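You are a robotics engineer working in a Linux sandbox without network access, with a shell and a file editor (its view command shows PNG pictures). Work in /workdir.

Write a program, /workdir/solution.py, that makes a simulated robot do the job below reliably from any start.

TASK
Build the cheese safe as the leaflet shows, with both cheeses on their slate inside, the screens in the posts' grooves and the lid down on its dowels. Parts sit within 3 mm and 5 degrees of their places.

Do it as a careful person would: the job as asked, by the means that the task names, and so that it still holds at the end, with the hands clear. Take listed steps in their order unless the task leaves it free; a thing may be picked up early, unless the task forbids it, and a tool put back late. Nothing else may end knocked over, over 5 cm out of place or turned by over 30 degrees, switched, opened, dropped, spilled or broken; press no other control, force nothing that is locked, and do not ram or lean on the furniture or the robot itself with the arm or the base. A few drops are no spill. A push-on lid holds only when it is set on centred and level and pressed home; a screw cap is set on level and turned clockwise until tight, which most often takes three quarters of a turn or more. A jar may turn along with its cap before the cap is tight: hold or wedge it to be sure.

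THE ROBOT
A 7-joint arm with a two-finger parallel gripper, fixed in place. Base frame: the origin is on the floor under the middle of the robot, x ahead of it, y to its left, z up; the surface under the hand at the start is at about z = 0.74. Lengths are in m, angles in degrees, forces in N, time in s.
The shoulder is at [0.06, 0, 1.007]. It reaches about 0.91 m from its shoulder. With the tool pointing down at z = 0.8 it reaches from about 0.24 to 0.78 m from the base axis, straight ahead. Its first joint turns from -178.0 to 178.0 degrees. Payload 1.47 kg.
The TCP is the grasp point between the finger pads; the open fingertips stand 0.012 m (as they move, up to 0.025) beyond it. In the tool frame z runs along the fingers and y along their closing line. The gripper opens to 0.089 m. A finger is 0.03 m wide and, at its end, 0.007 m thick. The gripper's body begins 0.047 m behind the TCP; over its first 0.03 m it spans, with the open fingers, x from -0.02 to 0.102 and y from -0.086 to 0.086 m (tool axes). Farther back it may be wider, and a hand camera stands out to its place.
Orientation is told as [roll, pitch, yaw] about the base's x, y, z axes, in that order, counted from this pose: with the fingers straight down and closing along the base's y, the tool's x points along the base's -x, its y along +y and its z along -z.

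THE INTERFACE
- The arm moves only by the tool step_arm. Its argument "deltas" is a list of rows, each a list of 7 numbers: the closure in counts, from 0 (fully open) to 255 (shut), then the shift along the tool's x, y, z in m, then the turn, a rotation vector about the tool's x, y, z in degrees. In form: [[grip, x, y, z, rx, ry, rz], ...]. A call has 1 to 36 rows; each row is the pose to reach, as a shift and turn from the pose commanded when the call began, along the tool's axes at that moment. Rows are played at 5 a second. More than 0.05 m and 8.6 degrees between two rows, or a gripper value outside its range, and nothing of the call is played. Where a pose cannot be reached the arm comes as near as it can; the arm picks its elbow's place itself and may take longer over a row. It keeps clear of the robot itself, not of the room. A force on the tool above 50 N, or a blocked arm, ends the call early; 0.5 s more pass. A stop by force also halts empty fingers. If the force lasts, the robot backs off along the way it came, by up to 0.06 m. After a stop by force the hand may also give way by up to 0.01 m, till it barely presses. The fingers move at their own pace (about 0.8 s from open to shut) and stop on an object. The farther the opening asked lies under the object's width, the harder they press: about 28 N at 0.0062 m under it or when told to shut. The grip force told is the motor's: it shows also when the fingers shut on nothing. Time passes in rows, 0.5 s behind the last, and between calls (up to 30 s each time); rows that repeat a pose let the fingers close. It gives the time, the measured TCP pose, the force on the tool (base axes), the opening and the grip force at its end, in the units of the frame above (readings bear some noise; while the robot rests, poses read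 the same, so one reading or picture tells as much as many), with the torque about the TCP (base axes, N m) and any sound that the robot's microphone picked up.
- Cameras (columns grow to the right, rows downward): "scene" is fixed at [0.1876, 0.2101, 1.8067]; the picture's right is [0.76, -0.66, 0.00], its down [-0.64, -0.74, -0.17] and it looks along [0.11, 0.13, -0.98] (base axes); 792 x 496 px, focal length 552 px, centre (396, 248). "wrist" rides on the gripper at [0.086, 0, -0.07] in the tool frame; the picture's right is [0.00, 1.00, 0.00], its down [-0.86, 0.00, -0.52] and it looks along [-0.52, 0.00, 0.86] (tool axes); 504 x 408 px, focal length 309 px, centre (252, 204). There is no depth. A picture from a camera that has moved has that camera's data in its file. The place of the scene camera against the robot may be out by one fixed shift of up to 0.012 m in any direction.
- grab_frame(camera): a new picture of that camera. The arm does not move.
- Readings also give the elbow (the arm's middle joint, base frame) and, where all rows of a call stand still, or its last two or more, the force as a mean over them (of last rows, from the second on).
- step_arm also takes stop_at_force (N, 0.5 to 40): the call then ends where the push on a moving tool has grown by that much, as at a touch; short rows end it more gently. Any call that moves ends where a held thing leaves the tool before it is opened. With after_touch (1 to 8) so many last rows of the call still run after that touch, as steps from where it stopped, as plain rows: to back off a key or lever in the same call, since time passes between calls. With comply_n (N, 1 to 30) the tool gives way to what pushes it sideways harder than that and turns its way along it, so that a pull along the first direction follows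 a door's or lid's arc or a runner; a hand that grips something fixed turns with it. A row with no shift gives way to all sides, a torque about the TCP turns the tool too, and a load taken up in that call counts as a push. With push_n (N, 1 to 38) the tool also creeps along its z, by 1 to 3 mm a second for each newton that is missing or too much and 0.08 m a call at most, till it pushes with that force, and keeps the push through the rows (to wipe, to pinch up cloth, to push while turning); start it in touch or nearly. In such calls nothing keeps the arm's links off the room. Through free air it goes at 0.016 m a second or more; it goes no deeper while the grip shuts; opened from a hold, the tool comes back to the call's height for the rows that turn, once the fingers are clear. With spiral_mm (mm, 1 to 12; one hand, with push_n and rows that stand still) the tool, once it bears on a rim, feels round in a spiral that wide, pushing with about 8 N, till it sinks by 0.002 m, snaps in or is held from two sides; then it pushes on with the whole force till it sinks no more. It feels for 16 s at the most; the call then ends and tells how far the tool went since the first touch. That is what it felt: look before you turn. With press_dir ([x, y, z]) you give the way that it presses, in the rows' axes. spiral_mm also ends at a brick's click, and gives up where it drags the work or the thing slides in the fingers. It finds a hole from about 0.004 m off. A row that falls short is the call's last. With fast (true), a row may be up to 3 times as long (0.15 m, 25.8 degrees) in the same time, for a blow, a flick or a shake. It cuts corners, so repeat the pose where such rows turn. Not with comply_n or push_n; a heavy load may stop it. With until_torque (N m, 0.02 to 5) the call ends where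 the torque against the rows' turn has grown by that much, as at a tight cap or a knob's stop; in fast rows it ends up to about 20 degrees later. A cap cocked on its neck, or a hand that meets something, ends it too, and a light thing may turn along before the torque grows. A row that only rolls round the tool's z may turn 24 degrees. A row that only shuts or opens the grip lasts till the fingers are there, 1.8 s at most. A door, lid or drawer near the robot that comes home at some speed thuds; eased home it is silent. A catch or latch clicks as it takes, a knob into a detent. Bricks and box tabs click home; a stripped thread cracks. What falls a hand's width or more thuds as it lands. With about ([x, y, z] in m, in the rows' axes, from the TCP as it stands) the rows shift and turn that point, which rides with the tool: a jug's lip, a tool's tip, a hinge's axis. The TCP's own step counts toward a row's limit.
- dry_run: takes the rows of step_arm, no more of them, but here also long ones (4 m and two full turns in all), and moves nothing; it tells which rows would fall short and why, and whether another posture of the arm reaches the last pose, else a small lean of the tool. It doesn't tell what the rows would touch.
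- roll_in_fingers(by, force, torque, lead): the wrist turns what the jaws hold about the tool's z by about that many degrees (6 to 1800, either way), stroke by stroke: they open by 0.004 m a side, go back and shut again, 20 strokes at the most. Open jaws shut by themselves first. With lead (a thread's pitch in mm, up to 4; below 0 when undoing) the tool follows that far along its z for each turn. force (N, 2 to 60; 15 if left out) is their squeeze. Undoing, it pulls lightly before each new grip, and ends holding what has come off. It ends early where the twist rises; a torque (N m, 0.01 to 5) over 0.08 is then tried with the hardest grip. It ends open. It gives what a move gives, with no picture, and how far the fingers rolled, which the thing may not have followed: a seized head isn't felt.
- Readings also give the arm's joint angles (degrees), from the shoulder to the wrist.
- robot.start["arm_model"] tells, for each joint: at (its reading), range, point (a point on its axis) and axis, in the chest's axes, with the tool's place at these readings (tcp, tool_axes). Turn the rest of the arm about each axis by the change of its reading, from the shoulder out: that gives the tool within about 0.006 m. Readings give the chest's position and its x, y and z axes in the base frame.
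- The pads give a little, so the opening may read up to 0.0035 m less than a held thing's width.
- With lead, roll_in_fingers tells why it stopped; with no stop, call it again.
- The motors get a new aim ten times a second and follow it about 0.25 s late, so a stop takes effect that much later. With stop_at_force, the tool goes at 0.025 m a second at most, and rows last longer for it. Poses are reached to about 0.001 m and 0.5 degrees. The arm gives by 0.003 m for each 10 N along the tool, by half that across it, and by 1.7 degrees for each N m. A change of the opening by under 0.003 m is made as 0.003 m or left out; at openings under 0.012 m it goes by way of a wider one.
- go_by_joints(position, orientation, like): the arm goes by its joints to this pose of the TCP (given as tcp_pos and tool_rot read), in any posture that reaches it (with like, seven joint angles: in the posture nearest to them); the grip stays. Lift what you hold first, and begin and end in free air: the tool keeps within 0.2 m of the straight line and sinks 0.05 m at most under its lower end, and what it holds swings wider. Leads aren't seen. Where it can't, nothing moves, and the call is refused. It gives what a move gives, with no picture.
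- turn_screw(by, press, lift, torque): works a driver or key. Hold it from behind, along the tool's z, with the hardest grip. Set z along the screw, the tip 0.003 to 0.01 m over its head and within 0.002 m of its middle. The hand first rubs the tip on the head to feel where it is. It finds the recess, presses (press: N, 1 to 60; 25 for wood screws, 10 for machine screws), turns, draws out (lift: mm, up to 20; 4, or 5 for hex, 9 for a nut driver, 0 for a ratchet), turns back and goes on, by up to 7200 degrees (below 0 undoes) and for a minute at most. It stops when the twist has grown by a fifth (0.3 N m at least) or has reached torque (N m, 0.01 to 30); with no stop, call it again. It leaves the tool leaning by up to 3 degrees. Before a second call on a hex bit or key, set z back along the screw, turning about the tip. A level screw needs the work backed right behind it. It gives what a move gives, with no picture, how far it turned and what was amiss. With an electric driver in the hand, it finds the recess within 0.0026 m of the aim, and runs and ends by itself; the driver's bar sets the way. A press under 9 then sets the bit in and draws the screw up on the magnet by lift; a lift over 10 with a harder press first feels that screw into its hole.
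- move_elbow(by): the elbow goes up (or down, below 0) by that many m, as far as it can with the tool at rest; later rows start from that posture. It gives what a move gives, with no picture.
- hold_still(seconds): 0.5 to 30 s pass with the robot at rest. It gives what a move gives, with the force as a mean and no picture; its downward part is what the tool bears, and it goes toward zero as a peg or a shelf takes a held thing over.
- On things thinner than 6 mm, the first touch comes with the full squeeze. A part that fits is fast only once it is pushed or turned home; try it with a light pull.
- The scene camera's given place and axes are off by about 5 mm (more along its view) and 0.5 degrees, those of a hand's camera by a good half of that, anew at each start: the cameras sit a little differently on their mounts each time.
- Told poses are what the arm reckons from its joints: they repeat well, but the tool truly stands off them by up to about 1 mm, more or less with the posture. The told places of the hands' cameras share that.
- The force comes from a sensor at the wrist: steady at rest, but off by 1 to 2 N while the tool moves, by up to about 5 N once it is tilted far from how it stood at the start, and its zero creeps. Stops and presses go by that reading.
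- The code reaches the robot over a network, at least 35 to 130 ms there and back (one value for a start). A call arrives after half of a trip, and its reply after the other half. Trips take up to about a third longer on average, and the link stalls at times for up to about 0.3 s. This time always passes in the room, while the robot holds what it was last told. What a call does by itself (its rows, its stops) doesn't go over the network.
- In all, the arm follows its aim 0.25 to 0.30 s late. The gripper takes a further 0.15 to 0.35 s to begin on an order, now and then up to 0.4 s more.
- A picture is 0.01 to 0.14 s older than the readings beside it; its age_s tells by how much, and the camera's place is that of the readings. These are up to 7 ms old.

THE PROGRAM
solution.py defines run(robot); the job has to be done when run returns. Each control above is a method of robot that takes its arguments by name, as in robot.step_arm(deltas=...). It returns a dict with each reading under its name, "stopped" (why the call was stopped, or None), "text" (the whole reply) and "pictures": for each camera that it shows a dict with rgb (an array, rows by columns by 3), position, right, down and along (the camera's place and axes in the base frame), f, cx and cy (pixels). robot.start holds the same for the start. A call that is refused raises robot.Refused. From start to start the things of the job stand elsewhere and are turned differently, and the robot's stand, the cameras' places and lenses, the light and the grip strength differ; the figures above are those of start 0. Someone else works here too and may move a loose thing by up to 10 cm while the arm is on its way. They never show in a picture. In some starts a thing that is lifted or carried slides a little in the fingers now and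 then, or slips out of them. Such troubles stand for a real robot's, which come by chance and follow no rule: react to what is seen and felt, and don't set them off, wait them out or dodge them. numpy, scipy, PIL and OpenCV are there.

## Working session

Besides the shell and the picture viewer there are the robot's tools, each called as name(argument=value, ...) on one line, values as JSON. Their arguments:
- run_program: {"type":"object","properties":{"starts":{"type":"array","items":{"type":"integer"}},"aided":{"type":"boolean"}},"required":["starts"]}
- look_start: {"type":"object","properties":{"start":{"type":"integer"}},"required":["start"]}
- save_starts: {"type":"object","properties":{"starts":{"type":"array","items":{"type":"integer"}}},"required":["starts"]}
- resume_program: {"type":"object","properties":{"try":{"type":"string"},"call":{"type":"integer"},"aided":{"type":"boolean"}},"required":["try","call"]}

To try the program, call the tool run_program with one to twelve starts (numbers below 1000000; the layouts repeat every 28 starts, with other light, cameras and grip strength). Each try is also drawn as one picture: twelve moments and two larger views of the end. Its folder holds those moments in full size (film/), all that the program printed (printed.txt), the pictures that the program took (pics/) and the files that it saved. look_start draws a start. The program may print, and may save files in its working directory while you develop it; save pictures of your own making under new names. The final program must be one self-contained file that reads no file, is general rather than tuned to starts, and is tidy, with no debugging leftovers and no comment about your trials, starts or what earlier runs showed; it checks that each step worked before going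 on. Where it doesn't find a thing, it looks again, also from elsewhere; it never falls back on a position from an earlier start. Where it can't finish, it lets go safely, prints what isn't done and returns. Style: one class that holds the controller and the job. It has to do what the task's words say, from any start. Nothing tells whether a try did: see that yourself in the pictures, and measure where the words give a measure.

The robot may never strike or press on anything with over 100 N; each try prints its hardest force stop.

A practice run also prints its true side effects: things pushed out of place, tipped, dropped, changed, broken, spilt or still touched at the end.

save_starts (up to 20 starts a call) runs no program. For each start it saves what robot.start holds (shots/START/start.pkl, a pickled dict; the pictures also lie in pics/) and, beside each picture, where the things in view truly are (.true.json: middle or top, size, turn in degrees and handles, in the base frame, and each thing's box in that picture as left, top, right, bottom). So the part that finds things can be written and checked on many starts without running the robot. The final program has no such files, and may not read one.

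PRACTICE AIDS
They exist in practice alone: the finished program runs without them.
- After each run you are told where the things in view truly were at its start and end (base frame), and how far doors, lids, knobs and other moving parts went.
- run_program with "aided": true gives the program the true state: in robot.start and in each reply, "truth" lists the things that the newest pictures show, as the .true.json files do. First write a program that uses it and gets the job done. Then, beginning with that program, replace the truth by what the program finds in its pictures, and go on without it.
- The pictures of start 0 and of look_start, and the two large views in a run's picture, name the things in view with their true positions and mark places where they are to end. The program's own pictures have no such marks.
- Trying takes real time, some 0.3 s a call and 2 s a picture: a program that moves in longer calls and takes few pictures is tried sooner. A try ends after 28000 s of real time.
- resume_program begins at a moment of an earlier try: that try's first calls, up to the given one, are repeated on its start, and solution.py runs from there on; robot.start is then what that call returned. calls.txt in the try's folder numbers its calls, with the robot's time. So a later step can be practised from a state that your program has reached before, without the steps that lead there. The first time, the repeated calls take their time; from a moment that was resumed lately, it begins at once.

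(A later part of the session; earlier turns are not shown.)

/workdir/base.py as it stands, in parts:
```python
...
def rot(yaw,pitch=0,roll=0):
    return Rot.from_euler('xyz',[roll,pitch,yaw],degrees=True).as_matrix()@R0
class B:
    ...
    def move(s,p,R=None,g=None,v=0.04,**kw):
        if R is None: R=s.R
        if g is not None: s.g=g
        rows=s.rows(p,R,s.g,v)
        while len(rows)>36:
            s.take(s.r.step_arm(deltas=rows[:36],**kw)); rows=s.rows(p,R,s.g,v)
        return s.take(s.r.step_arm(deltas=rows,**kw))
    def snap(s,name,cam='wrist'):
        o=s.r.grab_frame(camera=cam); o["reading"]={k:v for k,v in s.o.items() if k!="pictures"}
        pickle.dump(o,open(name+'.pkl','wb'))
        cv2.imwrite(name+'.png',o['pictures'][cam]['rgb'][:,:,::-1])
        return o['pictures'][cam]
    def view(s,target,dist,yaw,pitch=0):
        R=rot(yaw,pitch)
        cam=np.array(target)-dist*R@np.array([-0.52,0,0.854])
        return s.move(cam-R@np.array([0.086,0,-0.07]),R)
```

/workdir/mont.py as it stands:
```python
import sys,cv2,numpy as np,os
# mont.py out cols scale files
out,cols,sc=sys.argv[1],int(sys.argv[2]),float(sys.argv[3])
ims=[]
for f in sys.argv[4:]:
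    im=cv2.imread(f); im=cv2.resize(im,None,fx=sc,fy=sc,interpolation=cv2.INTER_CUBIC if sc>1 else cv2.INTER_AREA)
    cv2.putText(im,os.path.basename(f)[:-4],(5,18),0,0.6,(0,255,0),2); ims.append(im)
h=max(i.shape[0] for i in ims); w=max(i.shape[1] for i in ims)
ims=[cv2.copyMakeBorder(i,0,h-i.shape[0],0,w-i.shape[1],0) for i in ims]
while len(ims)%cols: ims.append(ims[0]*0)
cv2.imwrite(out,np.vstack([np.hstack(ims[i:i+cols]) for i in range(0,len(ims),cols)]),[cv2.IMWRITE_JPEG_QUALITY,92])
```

View /workdir/v/a.jpg

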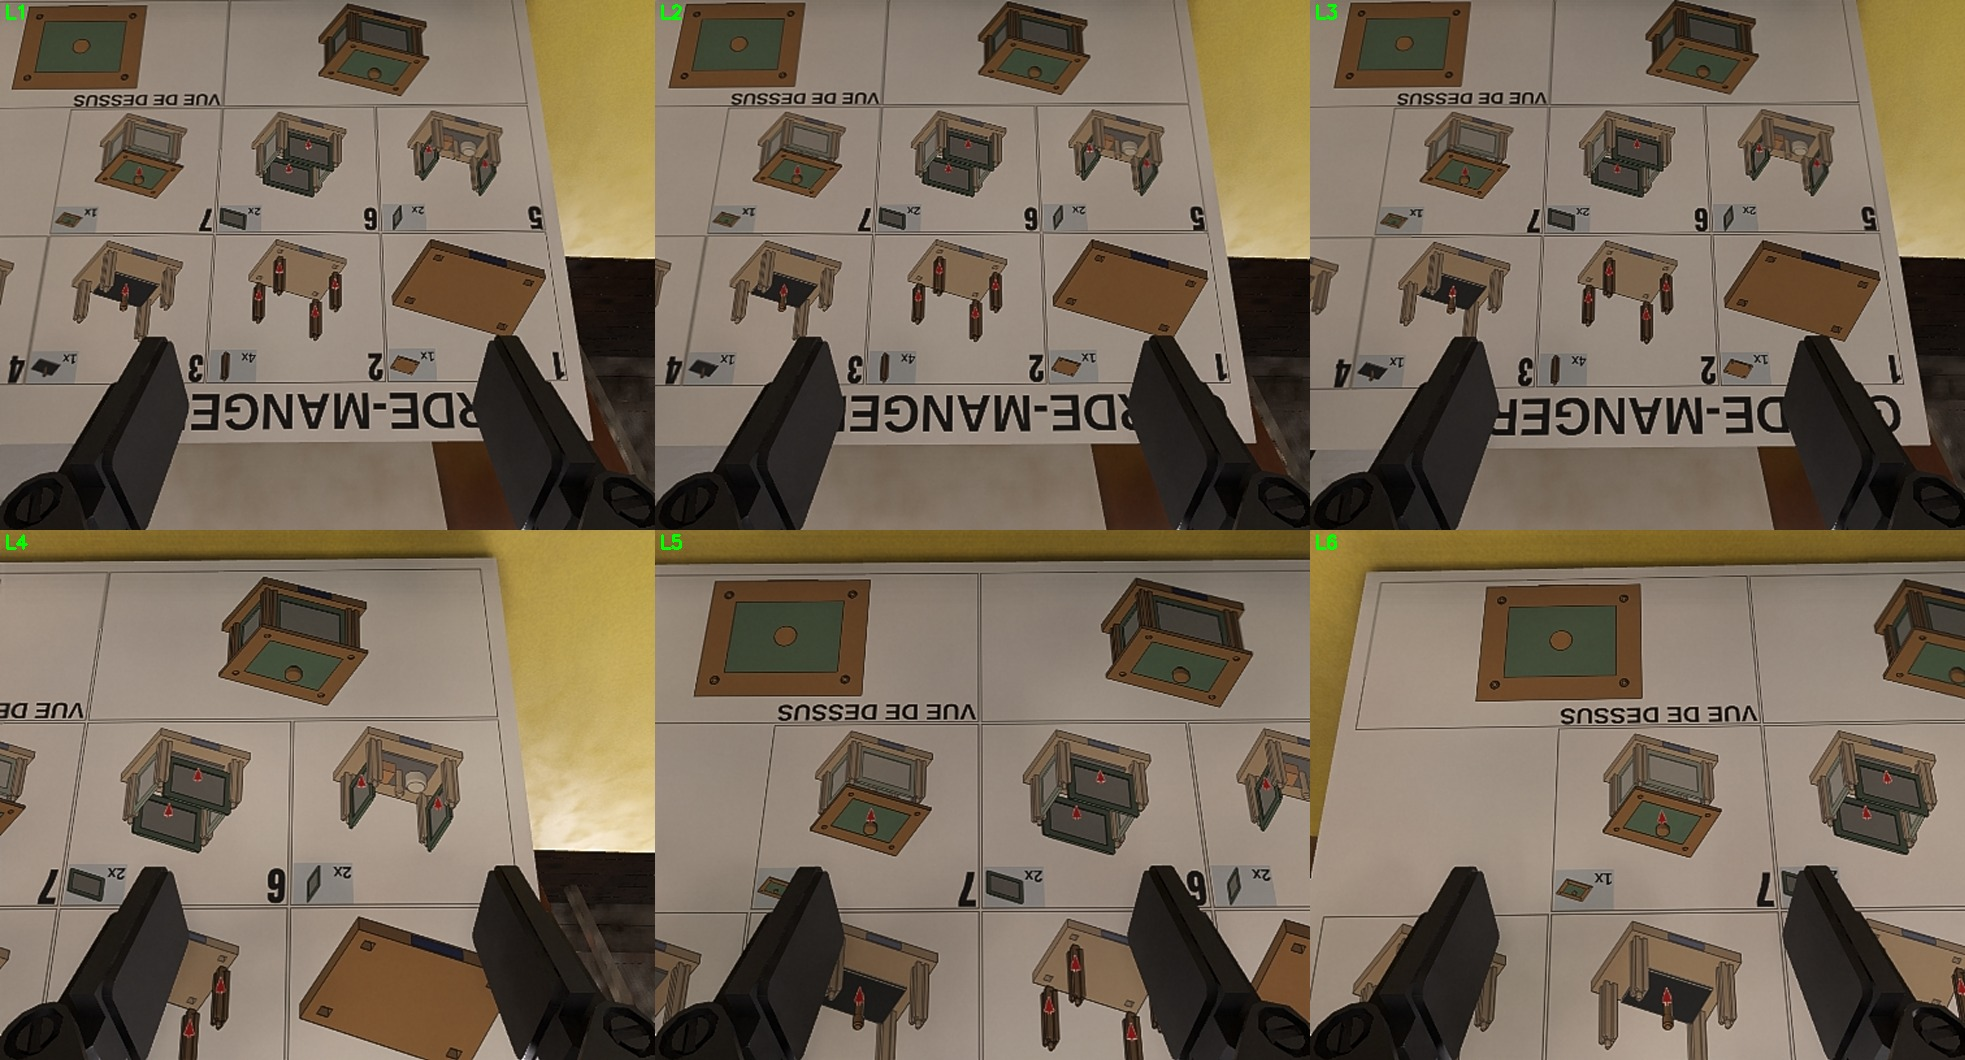

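View /workdir/v/c.jpg

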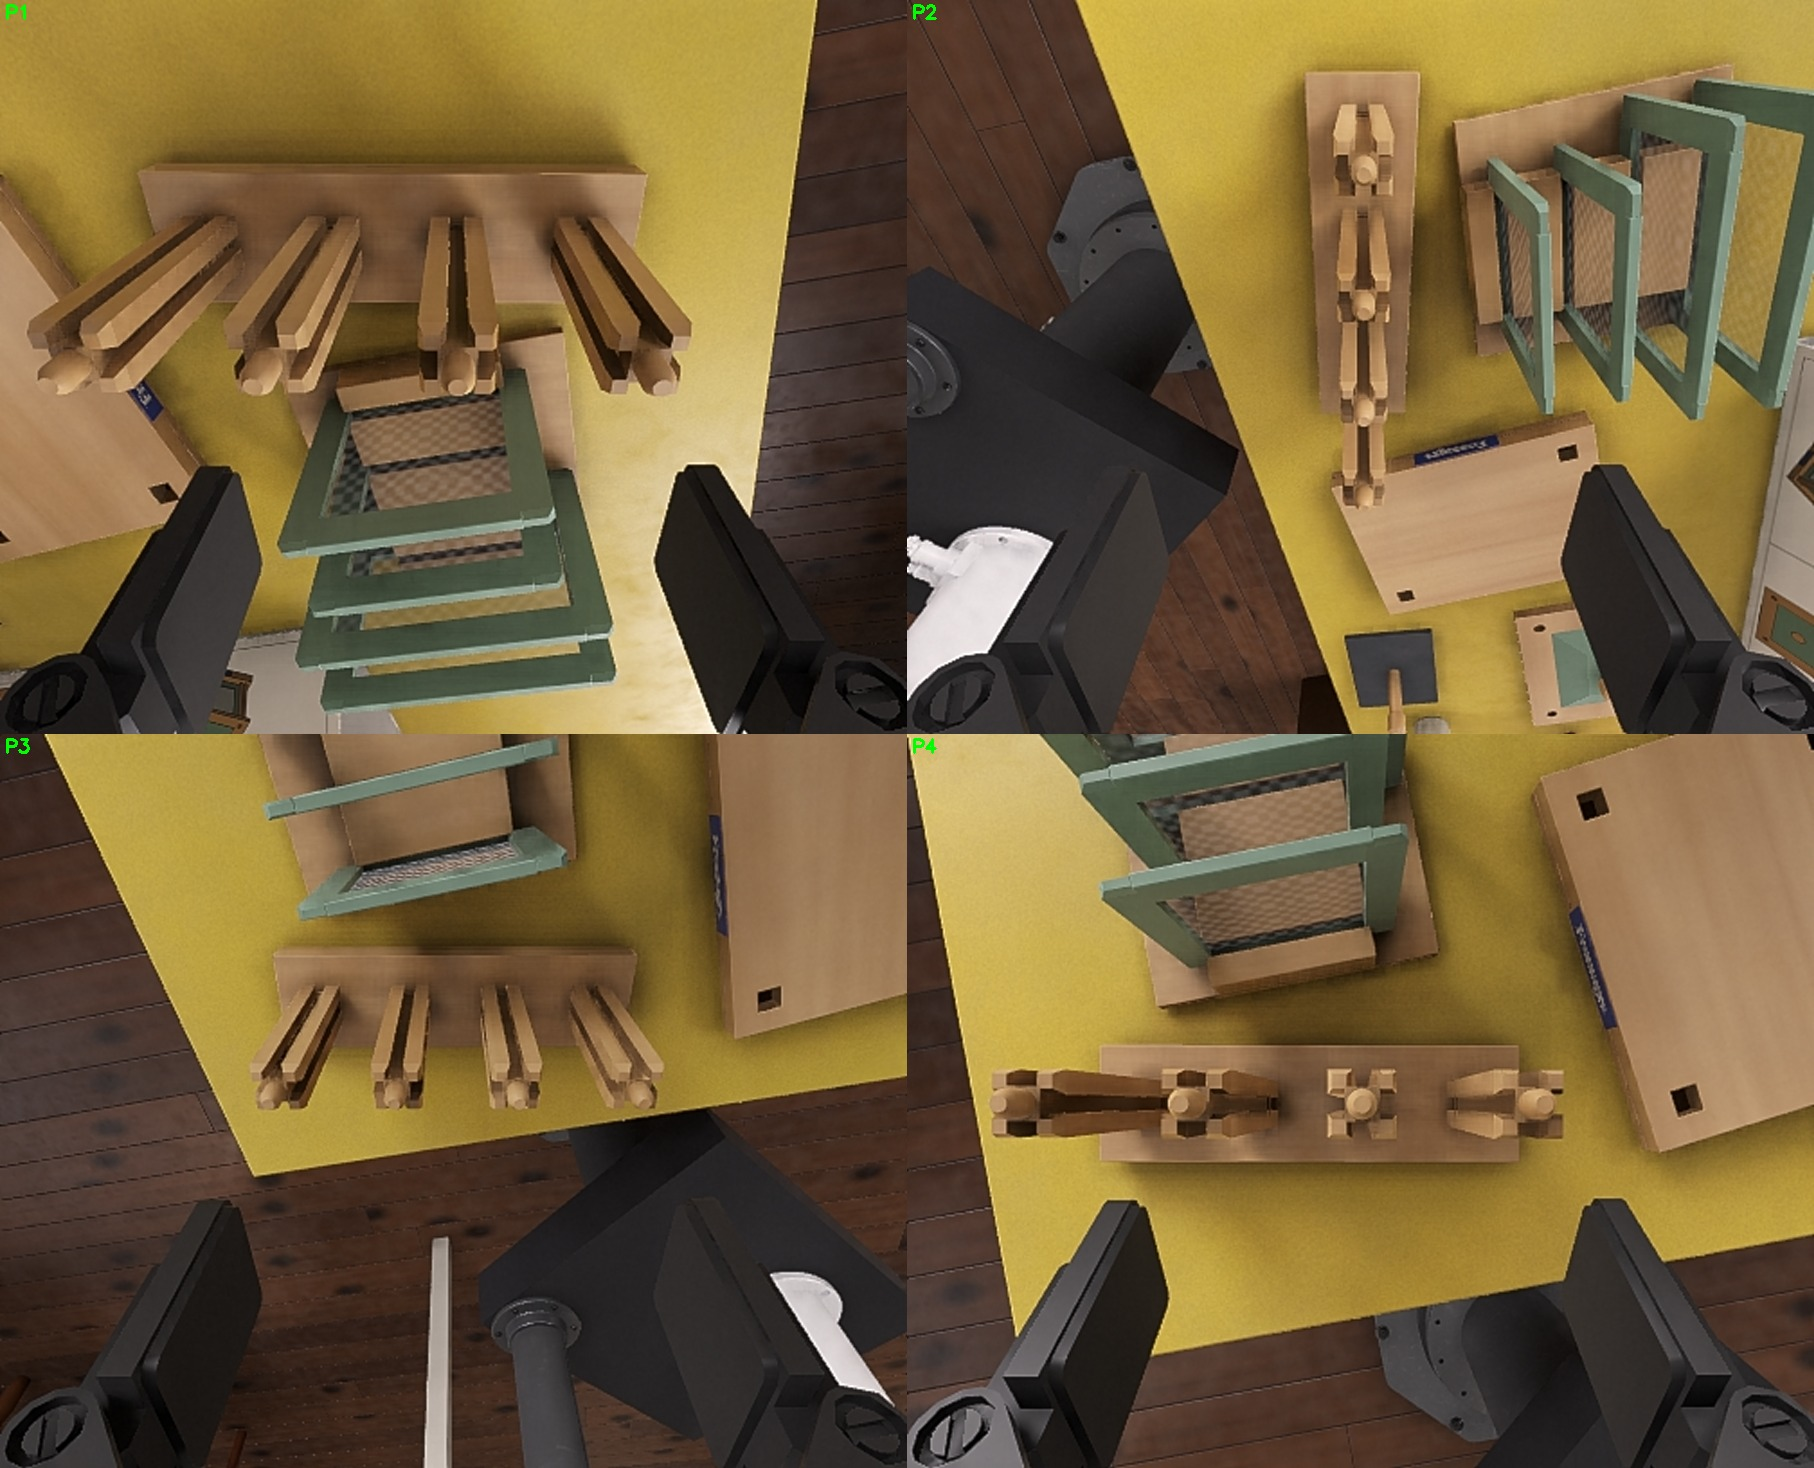

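```bash
cd /workdir; R=runs/005_start11; python3 mont.py v/a.jpg 3 1.3 $R/S[01].png $R/cheese*.png $R/*_cheese.png $R/L0.png $R/P0.png; python3 - <<'E'
import cv2
im=cv2.imread('/workdir/runs/005_start11/L0.png')[::-1,::-1]
cv2.imwrite('/workdir/v/b.jpg',cv2.resize(im,None,fx=3,fy=3,interpolation=cv2.INTER_CUBIC))
E
```

```text
(no output)
```

View /workdir/v/a.jpg

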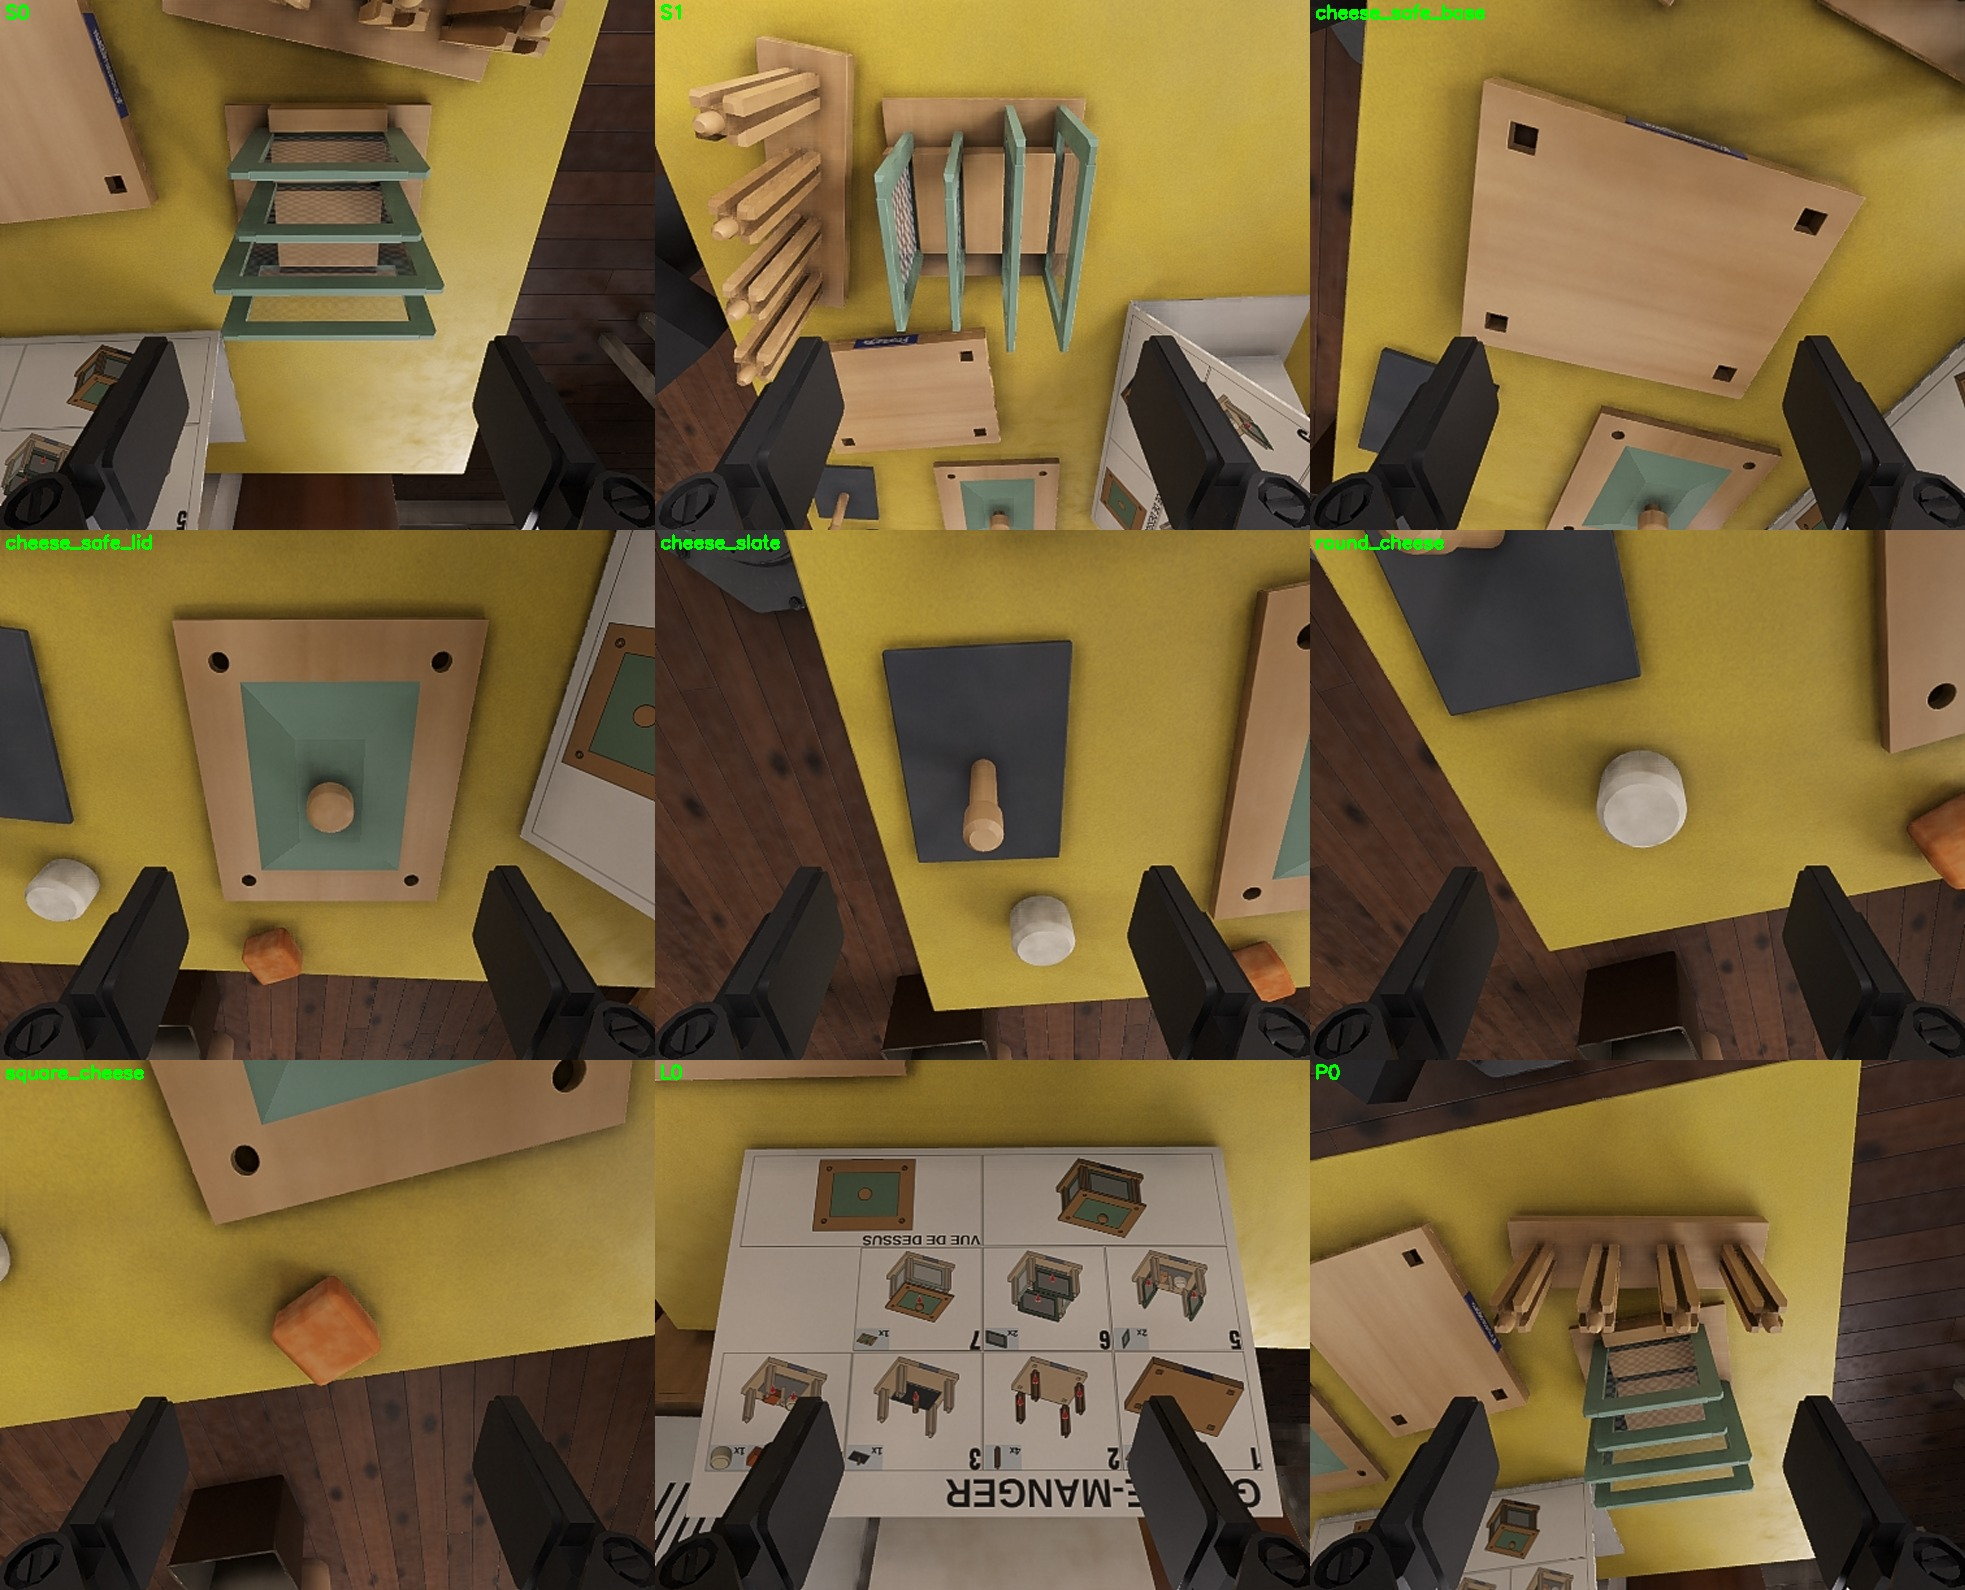

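View /workdir/runs/005_start11/film.png

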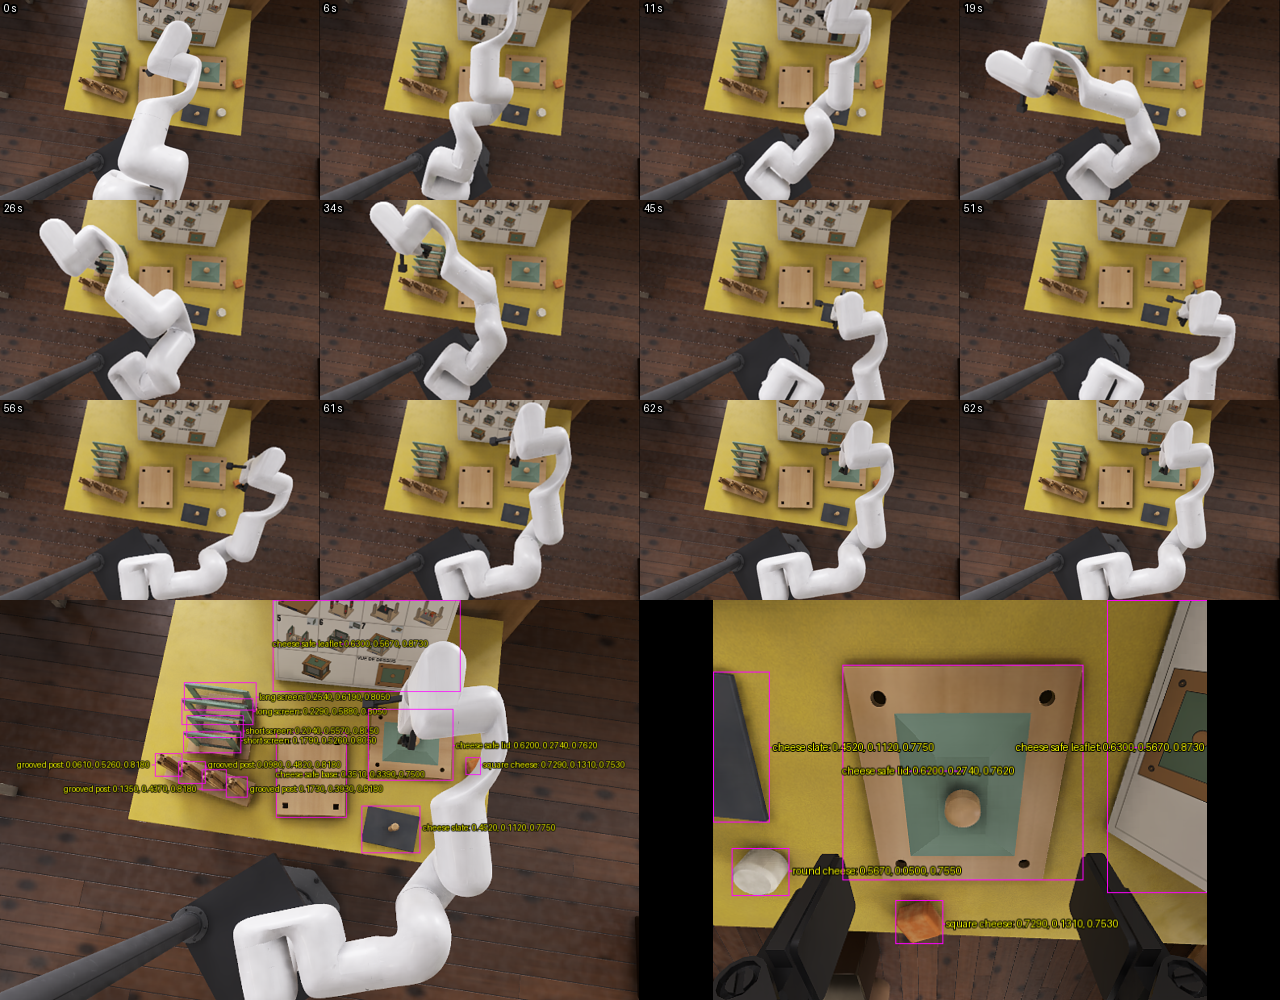

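```bash
cd /workdir; cat base.py > solution.py; cat >> solution.py <<'E'
def run(robot):
    b=B(robot)
    T=robot.start['truth']
    g=lambda n:[t for t in T if t['name']==n]
    L=g('cheese safe leaflet')[0]; c=np.array(L['centre']); y=L['yaw']+90
    u=np.array([np.cos(np.radians(y-90)),np.sin(np.radians(y-90)),0]); f=np.array([np.cos(np.radians(y)),np.sin(np.radians(y)),0])
    up=f*0.57+np.array([0,0,0.82])
    b.move([0.42,0.33,1.1],rot(-70)); b.move([0.42,0.33,1.1],rot(y-180))
    k=0
    for du,dv,d in [(0,0,0.3),(0.15,0.065,0.2),(0.15,0.065,0.15),(0.152,0.05,0.14),(0.148,0.03,0.14),(0.05,0.065,0.15),(0.05,0.04,0.14),(-0.05,0.05,0.14),(-0.15,0.05,0.14),(-0.15,-0.02,0.14),(-0.148,-0.035,0.14),(-0.05,-0.02,0.145),(0.05,-0.02,0.145)]:
        o=b.view(c+u*du+up*dv,d,y-180,80); print(o['stopped'],o['joint angles'],o['force']); b.snap('L%02d'%k); k+=1
    b.move(b.p+[0,0,0.15]-f*0.05)
    sc=robot.start['pictures']['scene']
    p=sc['position']+0.42*sc['along']+f*0.12
    b.move([0.5,0.42,1.35],rot(y-180,90))
    o=b.move(p,rot(y-180,90)); print(o['text'])
    for gg in (0,60,110,150,190,230,255):
        b.move(b.p,g=gg); o=b.move(b.p); print(gg,o['opening'],o['gripper_force']); b.snap('G%03d'%gg,'scene'); b.snap('W%03d'%gg)
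    R=b.R@Rot.from_euler('z',90,degrees=True).as_matrix()
    o=b.move(b.p,R,g=110); print(o['text']); b.snap('Gside','scene')
    b.move(b.p,g=0)
    b.move([0.5,0.42,1.3],rot(y-180,90))
    b.move([0.45,0.38,1.15],rot(y-180,0))
    c=np.array(g('cheese safe base')[0]['centre']); k=0
    for yy,pp,d in [(-130,0,.3),(-130,31,.3),(-130,15,.22),(-40,0,.25),(-40,25,.3),(20,0,.25),(-80,0,.4),(-200,0,.28),(-220,20,.3),(-280,0,.28)]:
        if k==7: b.view(c,0.4,-140,0)
        o=b.view(c,d,yy,pp); print(o['stopped'],o['joint angles']); b.snap('B%02d'%k); k+=1
E
```

```text
(no output)
```

run_program(starts=[11], aided=true)

```text
start 11: the program ran to its end; ended at 83 s after 85 calls; force stops 0; side effects: none; picture: runs/006_start11/film.png
truly, at the start (base frame, m): cheese safe base middle [0.351, 0.339, 0.75], turned -123.0 degrees; grooved post middle [0.061, 0.526, 0.818], turned -50.0 degrees; grooved post middle [0.098, 0.482, 0.818], turned -50.0 degrees; grooved post middle [0.135, 0.437, 0.818], turned -50.0 degrees; grooved post middle [0.173, 0.393, 0.818], turned -50.0 degrees; short screen middle [0.179, 0.526, 0.805], turned -39.0 degrees; short screen middle [0.204, 0.557, 0.805], turned -39.0 degrees; long screen middle [0.229, 0.588, 0.805], turned -39.0 degrees; long screen middle [0.254, 0.619, 0.805], turned -39.0 degrees; cheese slate middle [0.452, 0.112, 0.775], turned -43.0 degrees; round cheese middle [0.567, 0.05, 0.755], turned 64.0 degrees; square cheese middle [0.729, 0.131, 0.753], turned 78.0 degrees; cheese safe lid middle [0.62, 0.274, 0.762], turned -36.0 degrees; cheese safe leaflet middle [0.63, 0.567, 0.873], turned -37.0 degrees; screen holder middle [0.216, 0.572, 0.754], turned -39.0 degrees; post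 holder middle [0.117, 0.459, 0.75], turned -50.0 degrees
truly, at the end (base frame, m): cheese safe base middle [0.351, 0.339, 0.75], turned -123.0 degrees; grooved post middle [0.061, 0.526, 0.818], turned -50.0 degrees; grooved post middle [0.098, 0.482, 0.818], turned -50.0 degrees; grooved post middle [0.136, 0.437, 0.818], turned -50.0 degrees; grooved post middle [0.173, 0.393, 0.818], turned -50.0 degrees; short screen middle [0.179, 0.526, 0.805], turned -39.0 degrees; short screen middle [0.204, 0.557, 0.805], turned -39.0 degrees; long screen middle [0.229, 0.588, 0.805], turned -39.0 degrees; long screen middle [0.254, 0.619, 0.805], turned -39.0 degrees; cheese slate middle [0.452, 0.112, 0.775], turned -43.0 degrees; round cheese middle [0.567, 0.05, 0.755], turned 64.0 degrees; square cheese middle [0.729, 0.131, 0.753], turned 78.0 degrees; cheese safe lid middle [0.62, 0.274, 0.762], turned -36.0 degrees; post holder middle [0.117, 0.459, 0.75], turned -50.0 degrees; screen holder middle [0.216, 0.572, 0.754], turned -39.0 degrees; cheese safe leaflet middle [0.631, 0.57, 0.873], turned -38.0 degrees
18.3, 87.1, 155.2, 37.3, -148.9] [-0.1, -0.2, 0.1]
None [62.4, 43.5, -18.5, 89.2, 168.6, 32.8, -158.7] [0.2, -0.1, 0.3]
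None [109.1, 81.9, -75.9, 88.6, 175.1, 30.1, -99.9] [0.4, -0.2, 0.0]
stopped in row 2: the arm was blocked (forearm on something outside); the commanded pose is now the measured one [112.9, 100.9, -88.4, 91.6, 174.5, 32.2, -75.4] [0.3, -0.2, 0.2]
stopped in row 1: the arm was blocked (forearm on something outside); the commanded pose is now the measured one [113.1, 102.5, -90.5, 91.9, 174.7, 32.3, -72.8] [0.2, -0.1, -0.2]
stopped in row 2: the arm was blocked (forearm on something outside); the commanded pose is now the measured one [113.1, 103.6, -92.0, 92.1, 175.0, 32.4, -70.9] [0.2, -0.2, 0.3]
stopped in row 1: the arm was blocked (forearm on something outside); the commanded pose is now the measured one [112.9, 104.0, -92.5, 91.9, 175.3, 32.3, -70.1] [0.3, -0.2, 0.4]
t: 30.9
tcp_pos: [0.3592, 0.2934, 1.3803]
tool_rot: [-179.1, 90.0, 53.7]
force: [0.2, -0.3, 0.1]
wrist_torque: [0.0, 0.02, 0.03]
opening: 0.0889
gripper_force: 0.0
joint angles: [112.1, 86.1, -155.7, 134.5, 126.5, 97.2, -52.7]
elbow: [-0.0291, 0.2761, 1.0749]
joints allow a turn about the tool's z of: [0.0, -160.0]
chest position: [-0.0, -0.0002, 1.007]
chest axes: [[1.0, 0.0, 0.0], [0.0, 1.0, 0.0], [0.0, 0.0, 1.0]]
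hardest press of base, trunk or arm so far: 55 N
stops so far: 5
0 0.0889 0.0
60 0.0679 0.0
110 0.0508 0.0
150 0.0367 0.1
190 0.0227 0.1
230 0.008 0.1
255 0.0 22.2
t: 48.4
tcp_pos: [0.3591, 0.2934, 1.3804]
tool_rot: [-90.2, -0.3, 142.8]
force: [0.0, -0.1, 0.0]
wrist_torque: [0.0, 0.02, 0.0]
opening: 0.0504
gripper_force: 0.0
joint angles: [110.7, 86.6, -156.0, 134.6, 127.5, 98.4, 38.2]
elbow: [-0.0219, 0.2791, 1.0721]
joints allow a turn about the tool's z of: [0.0, -250.0]
chest position: [-0.0, -0.0002, 1.007]
chest axes: [[1.0, 0.0, 0.0], [0.0, 1.0, 0.0], [0.0, 0.0, 1.0]]
hardest press of base, trunk or arm so far: 55 N
stops so far: 5
None [98.9, 103.2, -128.1, 102.7, 97.1, 129.5, -46.5]
None [90.3, -35.6, -45.1, 155.7, -52.7, 27.3, 37.2]
None [117.3, -12.4, -69.7, 144.0, -24.2, 27.4, 16.6]
None [150.9, -28.9, -89.9, 126.6, -34.3, 58.4, -59.2]
None [135.1, -48.5, -83.0, 120.6, -25.5, 66.9, -75.6]
None [141.3, -47.4, -78.7, 132.2, -50.0, 69.8, -109.6]
None [110.1, 18.7, -59.5, 94.2, 16.6, 76.6, -52.0]
None [121.4, 35.7, -90.0, 119.0, 39.4, 66.6, 33.2]
None [114.6, -2.3, -55.8, 122.4, -24.1, 64.3, 110.6]
None [103.5, -18.9, -55.7, 135.9, -18.7, 56.6, 159.8]
```

```bash
cd /workdir; R=runs/006_start11; head -14 $R/printed.txt; python3 mont.py v/a.jpg 3 1.3 $R/L0[0-8].png; python3 mont.py v/b.jpg 2 1.2 $R/G000.png $R/G110.png $R/G230.png $R/Gside.png
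```

```text
None [58.2, 12.7, -19.1, 124.3, 157.2, 39.2, -160.1] [0.3, -0.2, 0.3]
None [44.9, 40.5, -20.5, 88.4, 138.4, 40.6, -135.7] [0.2, -0.1, 0.1]
None [44.3, 50.8, -19.9, 76.2, 140.3, 37.8, -134.2] [0.2, -0.1, 0.1]
None [43.7, 52.7, -19.7, 76.1, 141.3, 39.5, -135.5] [0.5, -0.2, -0.1]
None [43.8, 51.6, -19.4, 80.5, 143.6, 42.0, -139.0] [0.0, -0.2, 0.2]
None [52.8, 44.7, -18.1, 84.9, 152.5, 33.9, -146.3] [0.0, -0.5, -0.2]
None [52.9, 46.1, -18.3, 87.1, 155.2, 37.3, -148.9] [-0.1, -0.2, 0.1]
None [62.4, 43.5, -18.5, 89.2, 168.6, 32.8, -158.7] [0.2, -0.1, 0.3]
None [109.1, 81.9, -75.9, 88.6, 175.1, 30.1, -99.9] [0.4, -0.2, 0.0]
stopped in row 2: the arm was blocked (forearm on something outside); the commanded pose is now the measured one [112.9, 100.9, -88.4, 91.6, 174.5, 32.2, -75.4] [0.3, -0.2, 0.2]
stopped in row 1: the arm was blocked (forearm on something outside); the commanded pose is now the measured one [113.1, 102.5, -90.5, 91.9, 174.7, 32.3, -72.8] [0.2, -0.1, -0.2]
stopped in row 2: the arm was blocked (forearm on something outside); the commanded pose is now the measured one [113.1, 103.6, -92.0, 92.1, 175.0, 32.4, -70.9] [0.2, -0.2, 0.3]
stopped in row 1: the arm was blocked (forearm on something outside); the commanded pose is now the measured one [112.9, 104.0, -92.5, 91.9, 175.3, 32.3, -70.1] [0.3, -0.2, 0.4]
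t: 30.9
```

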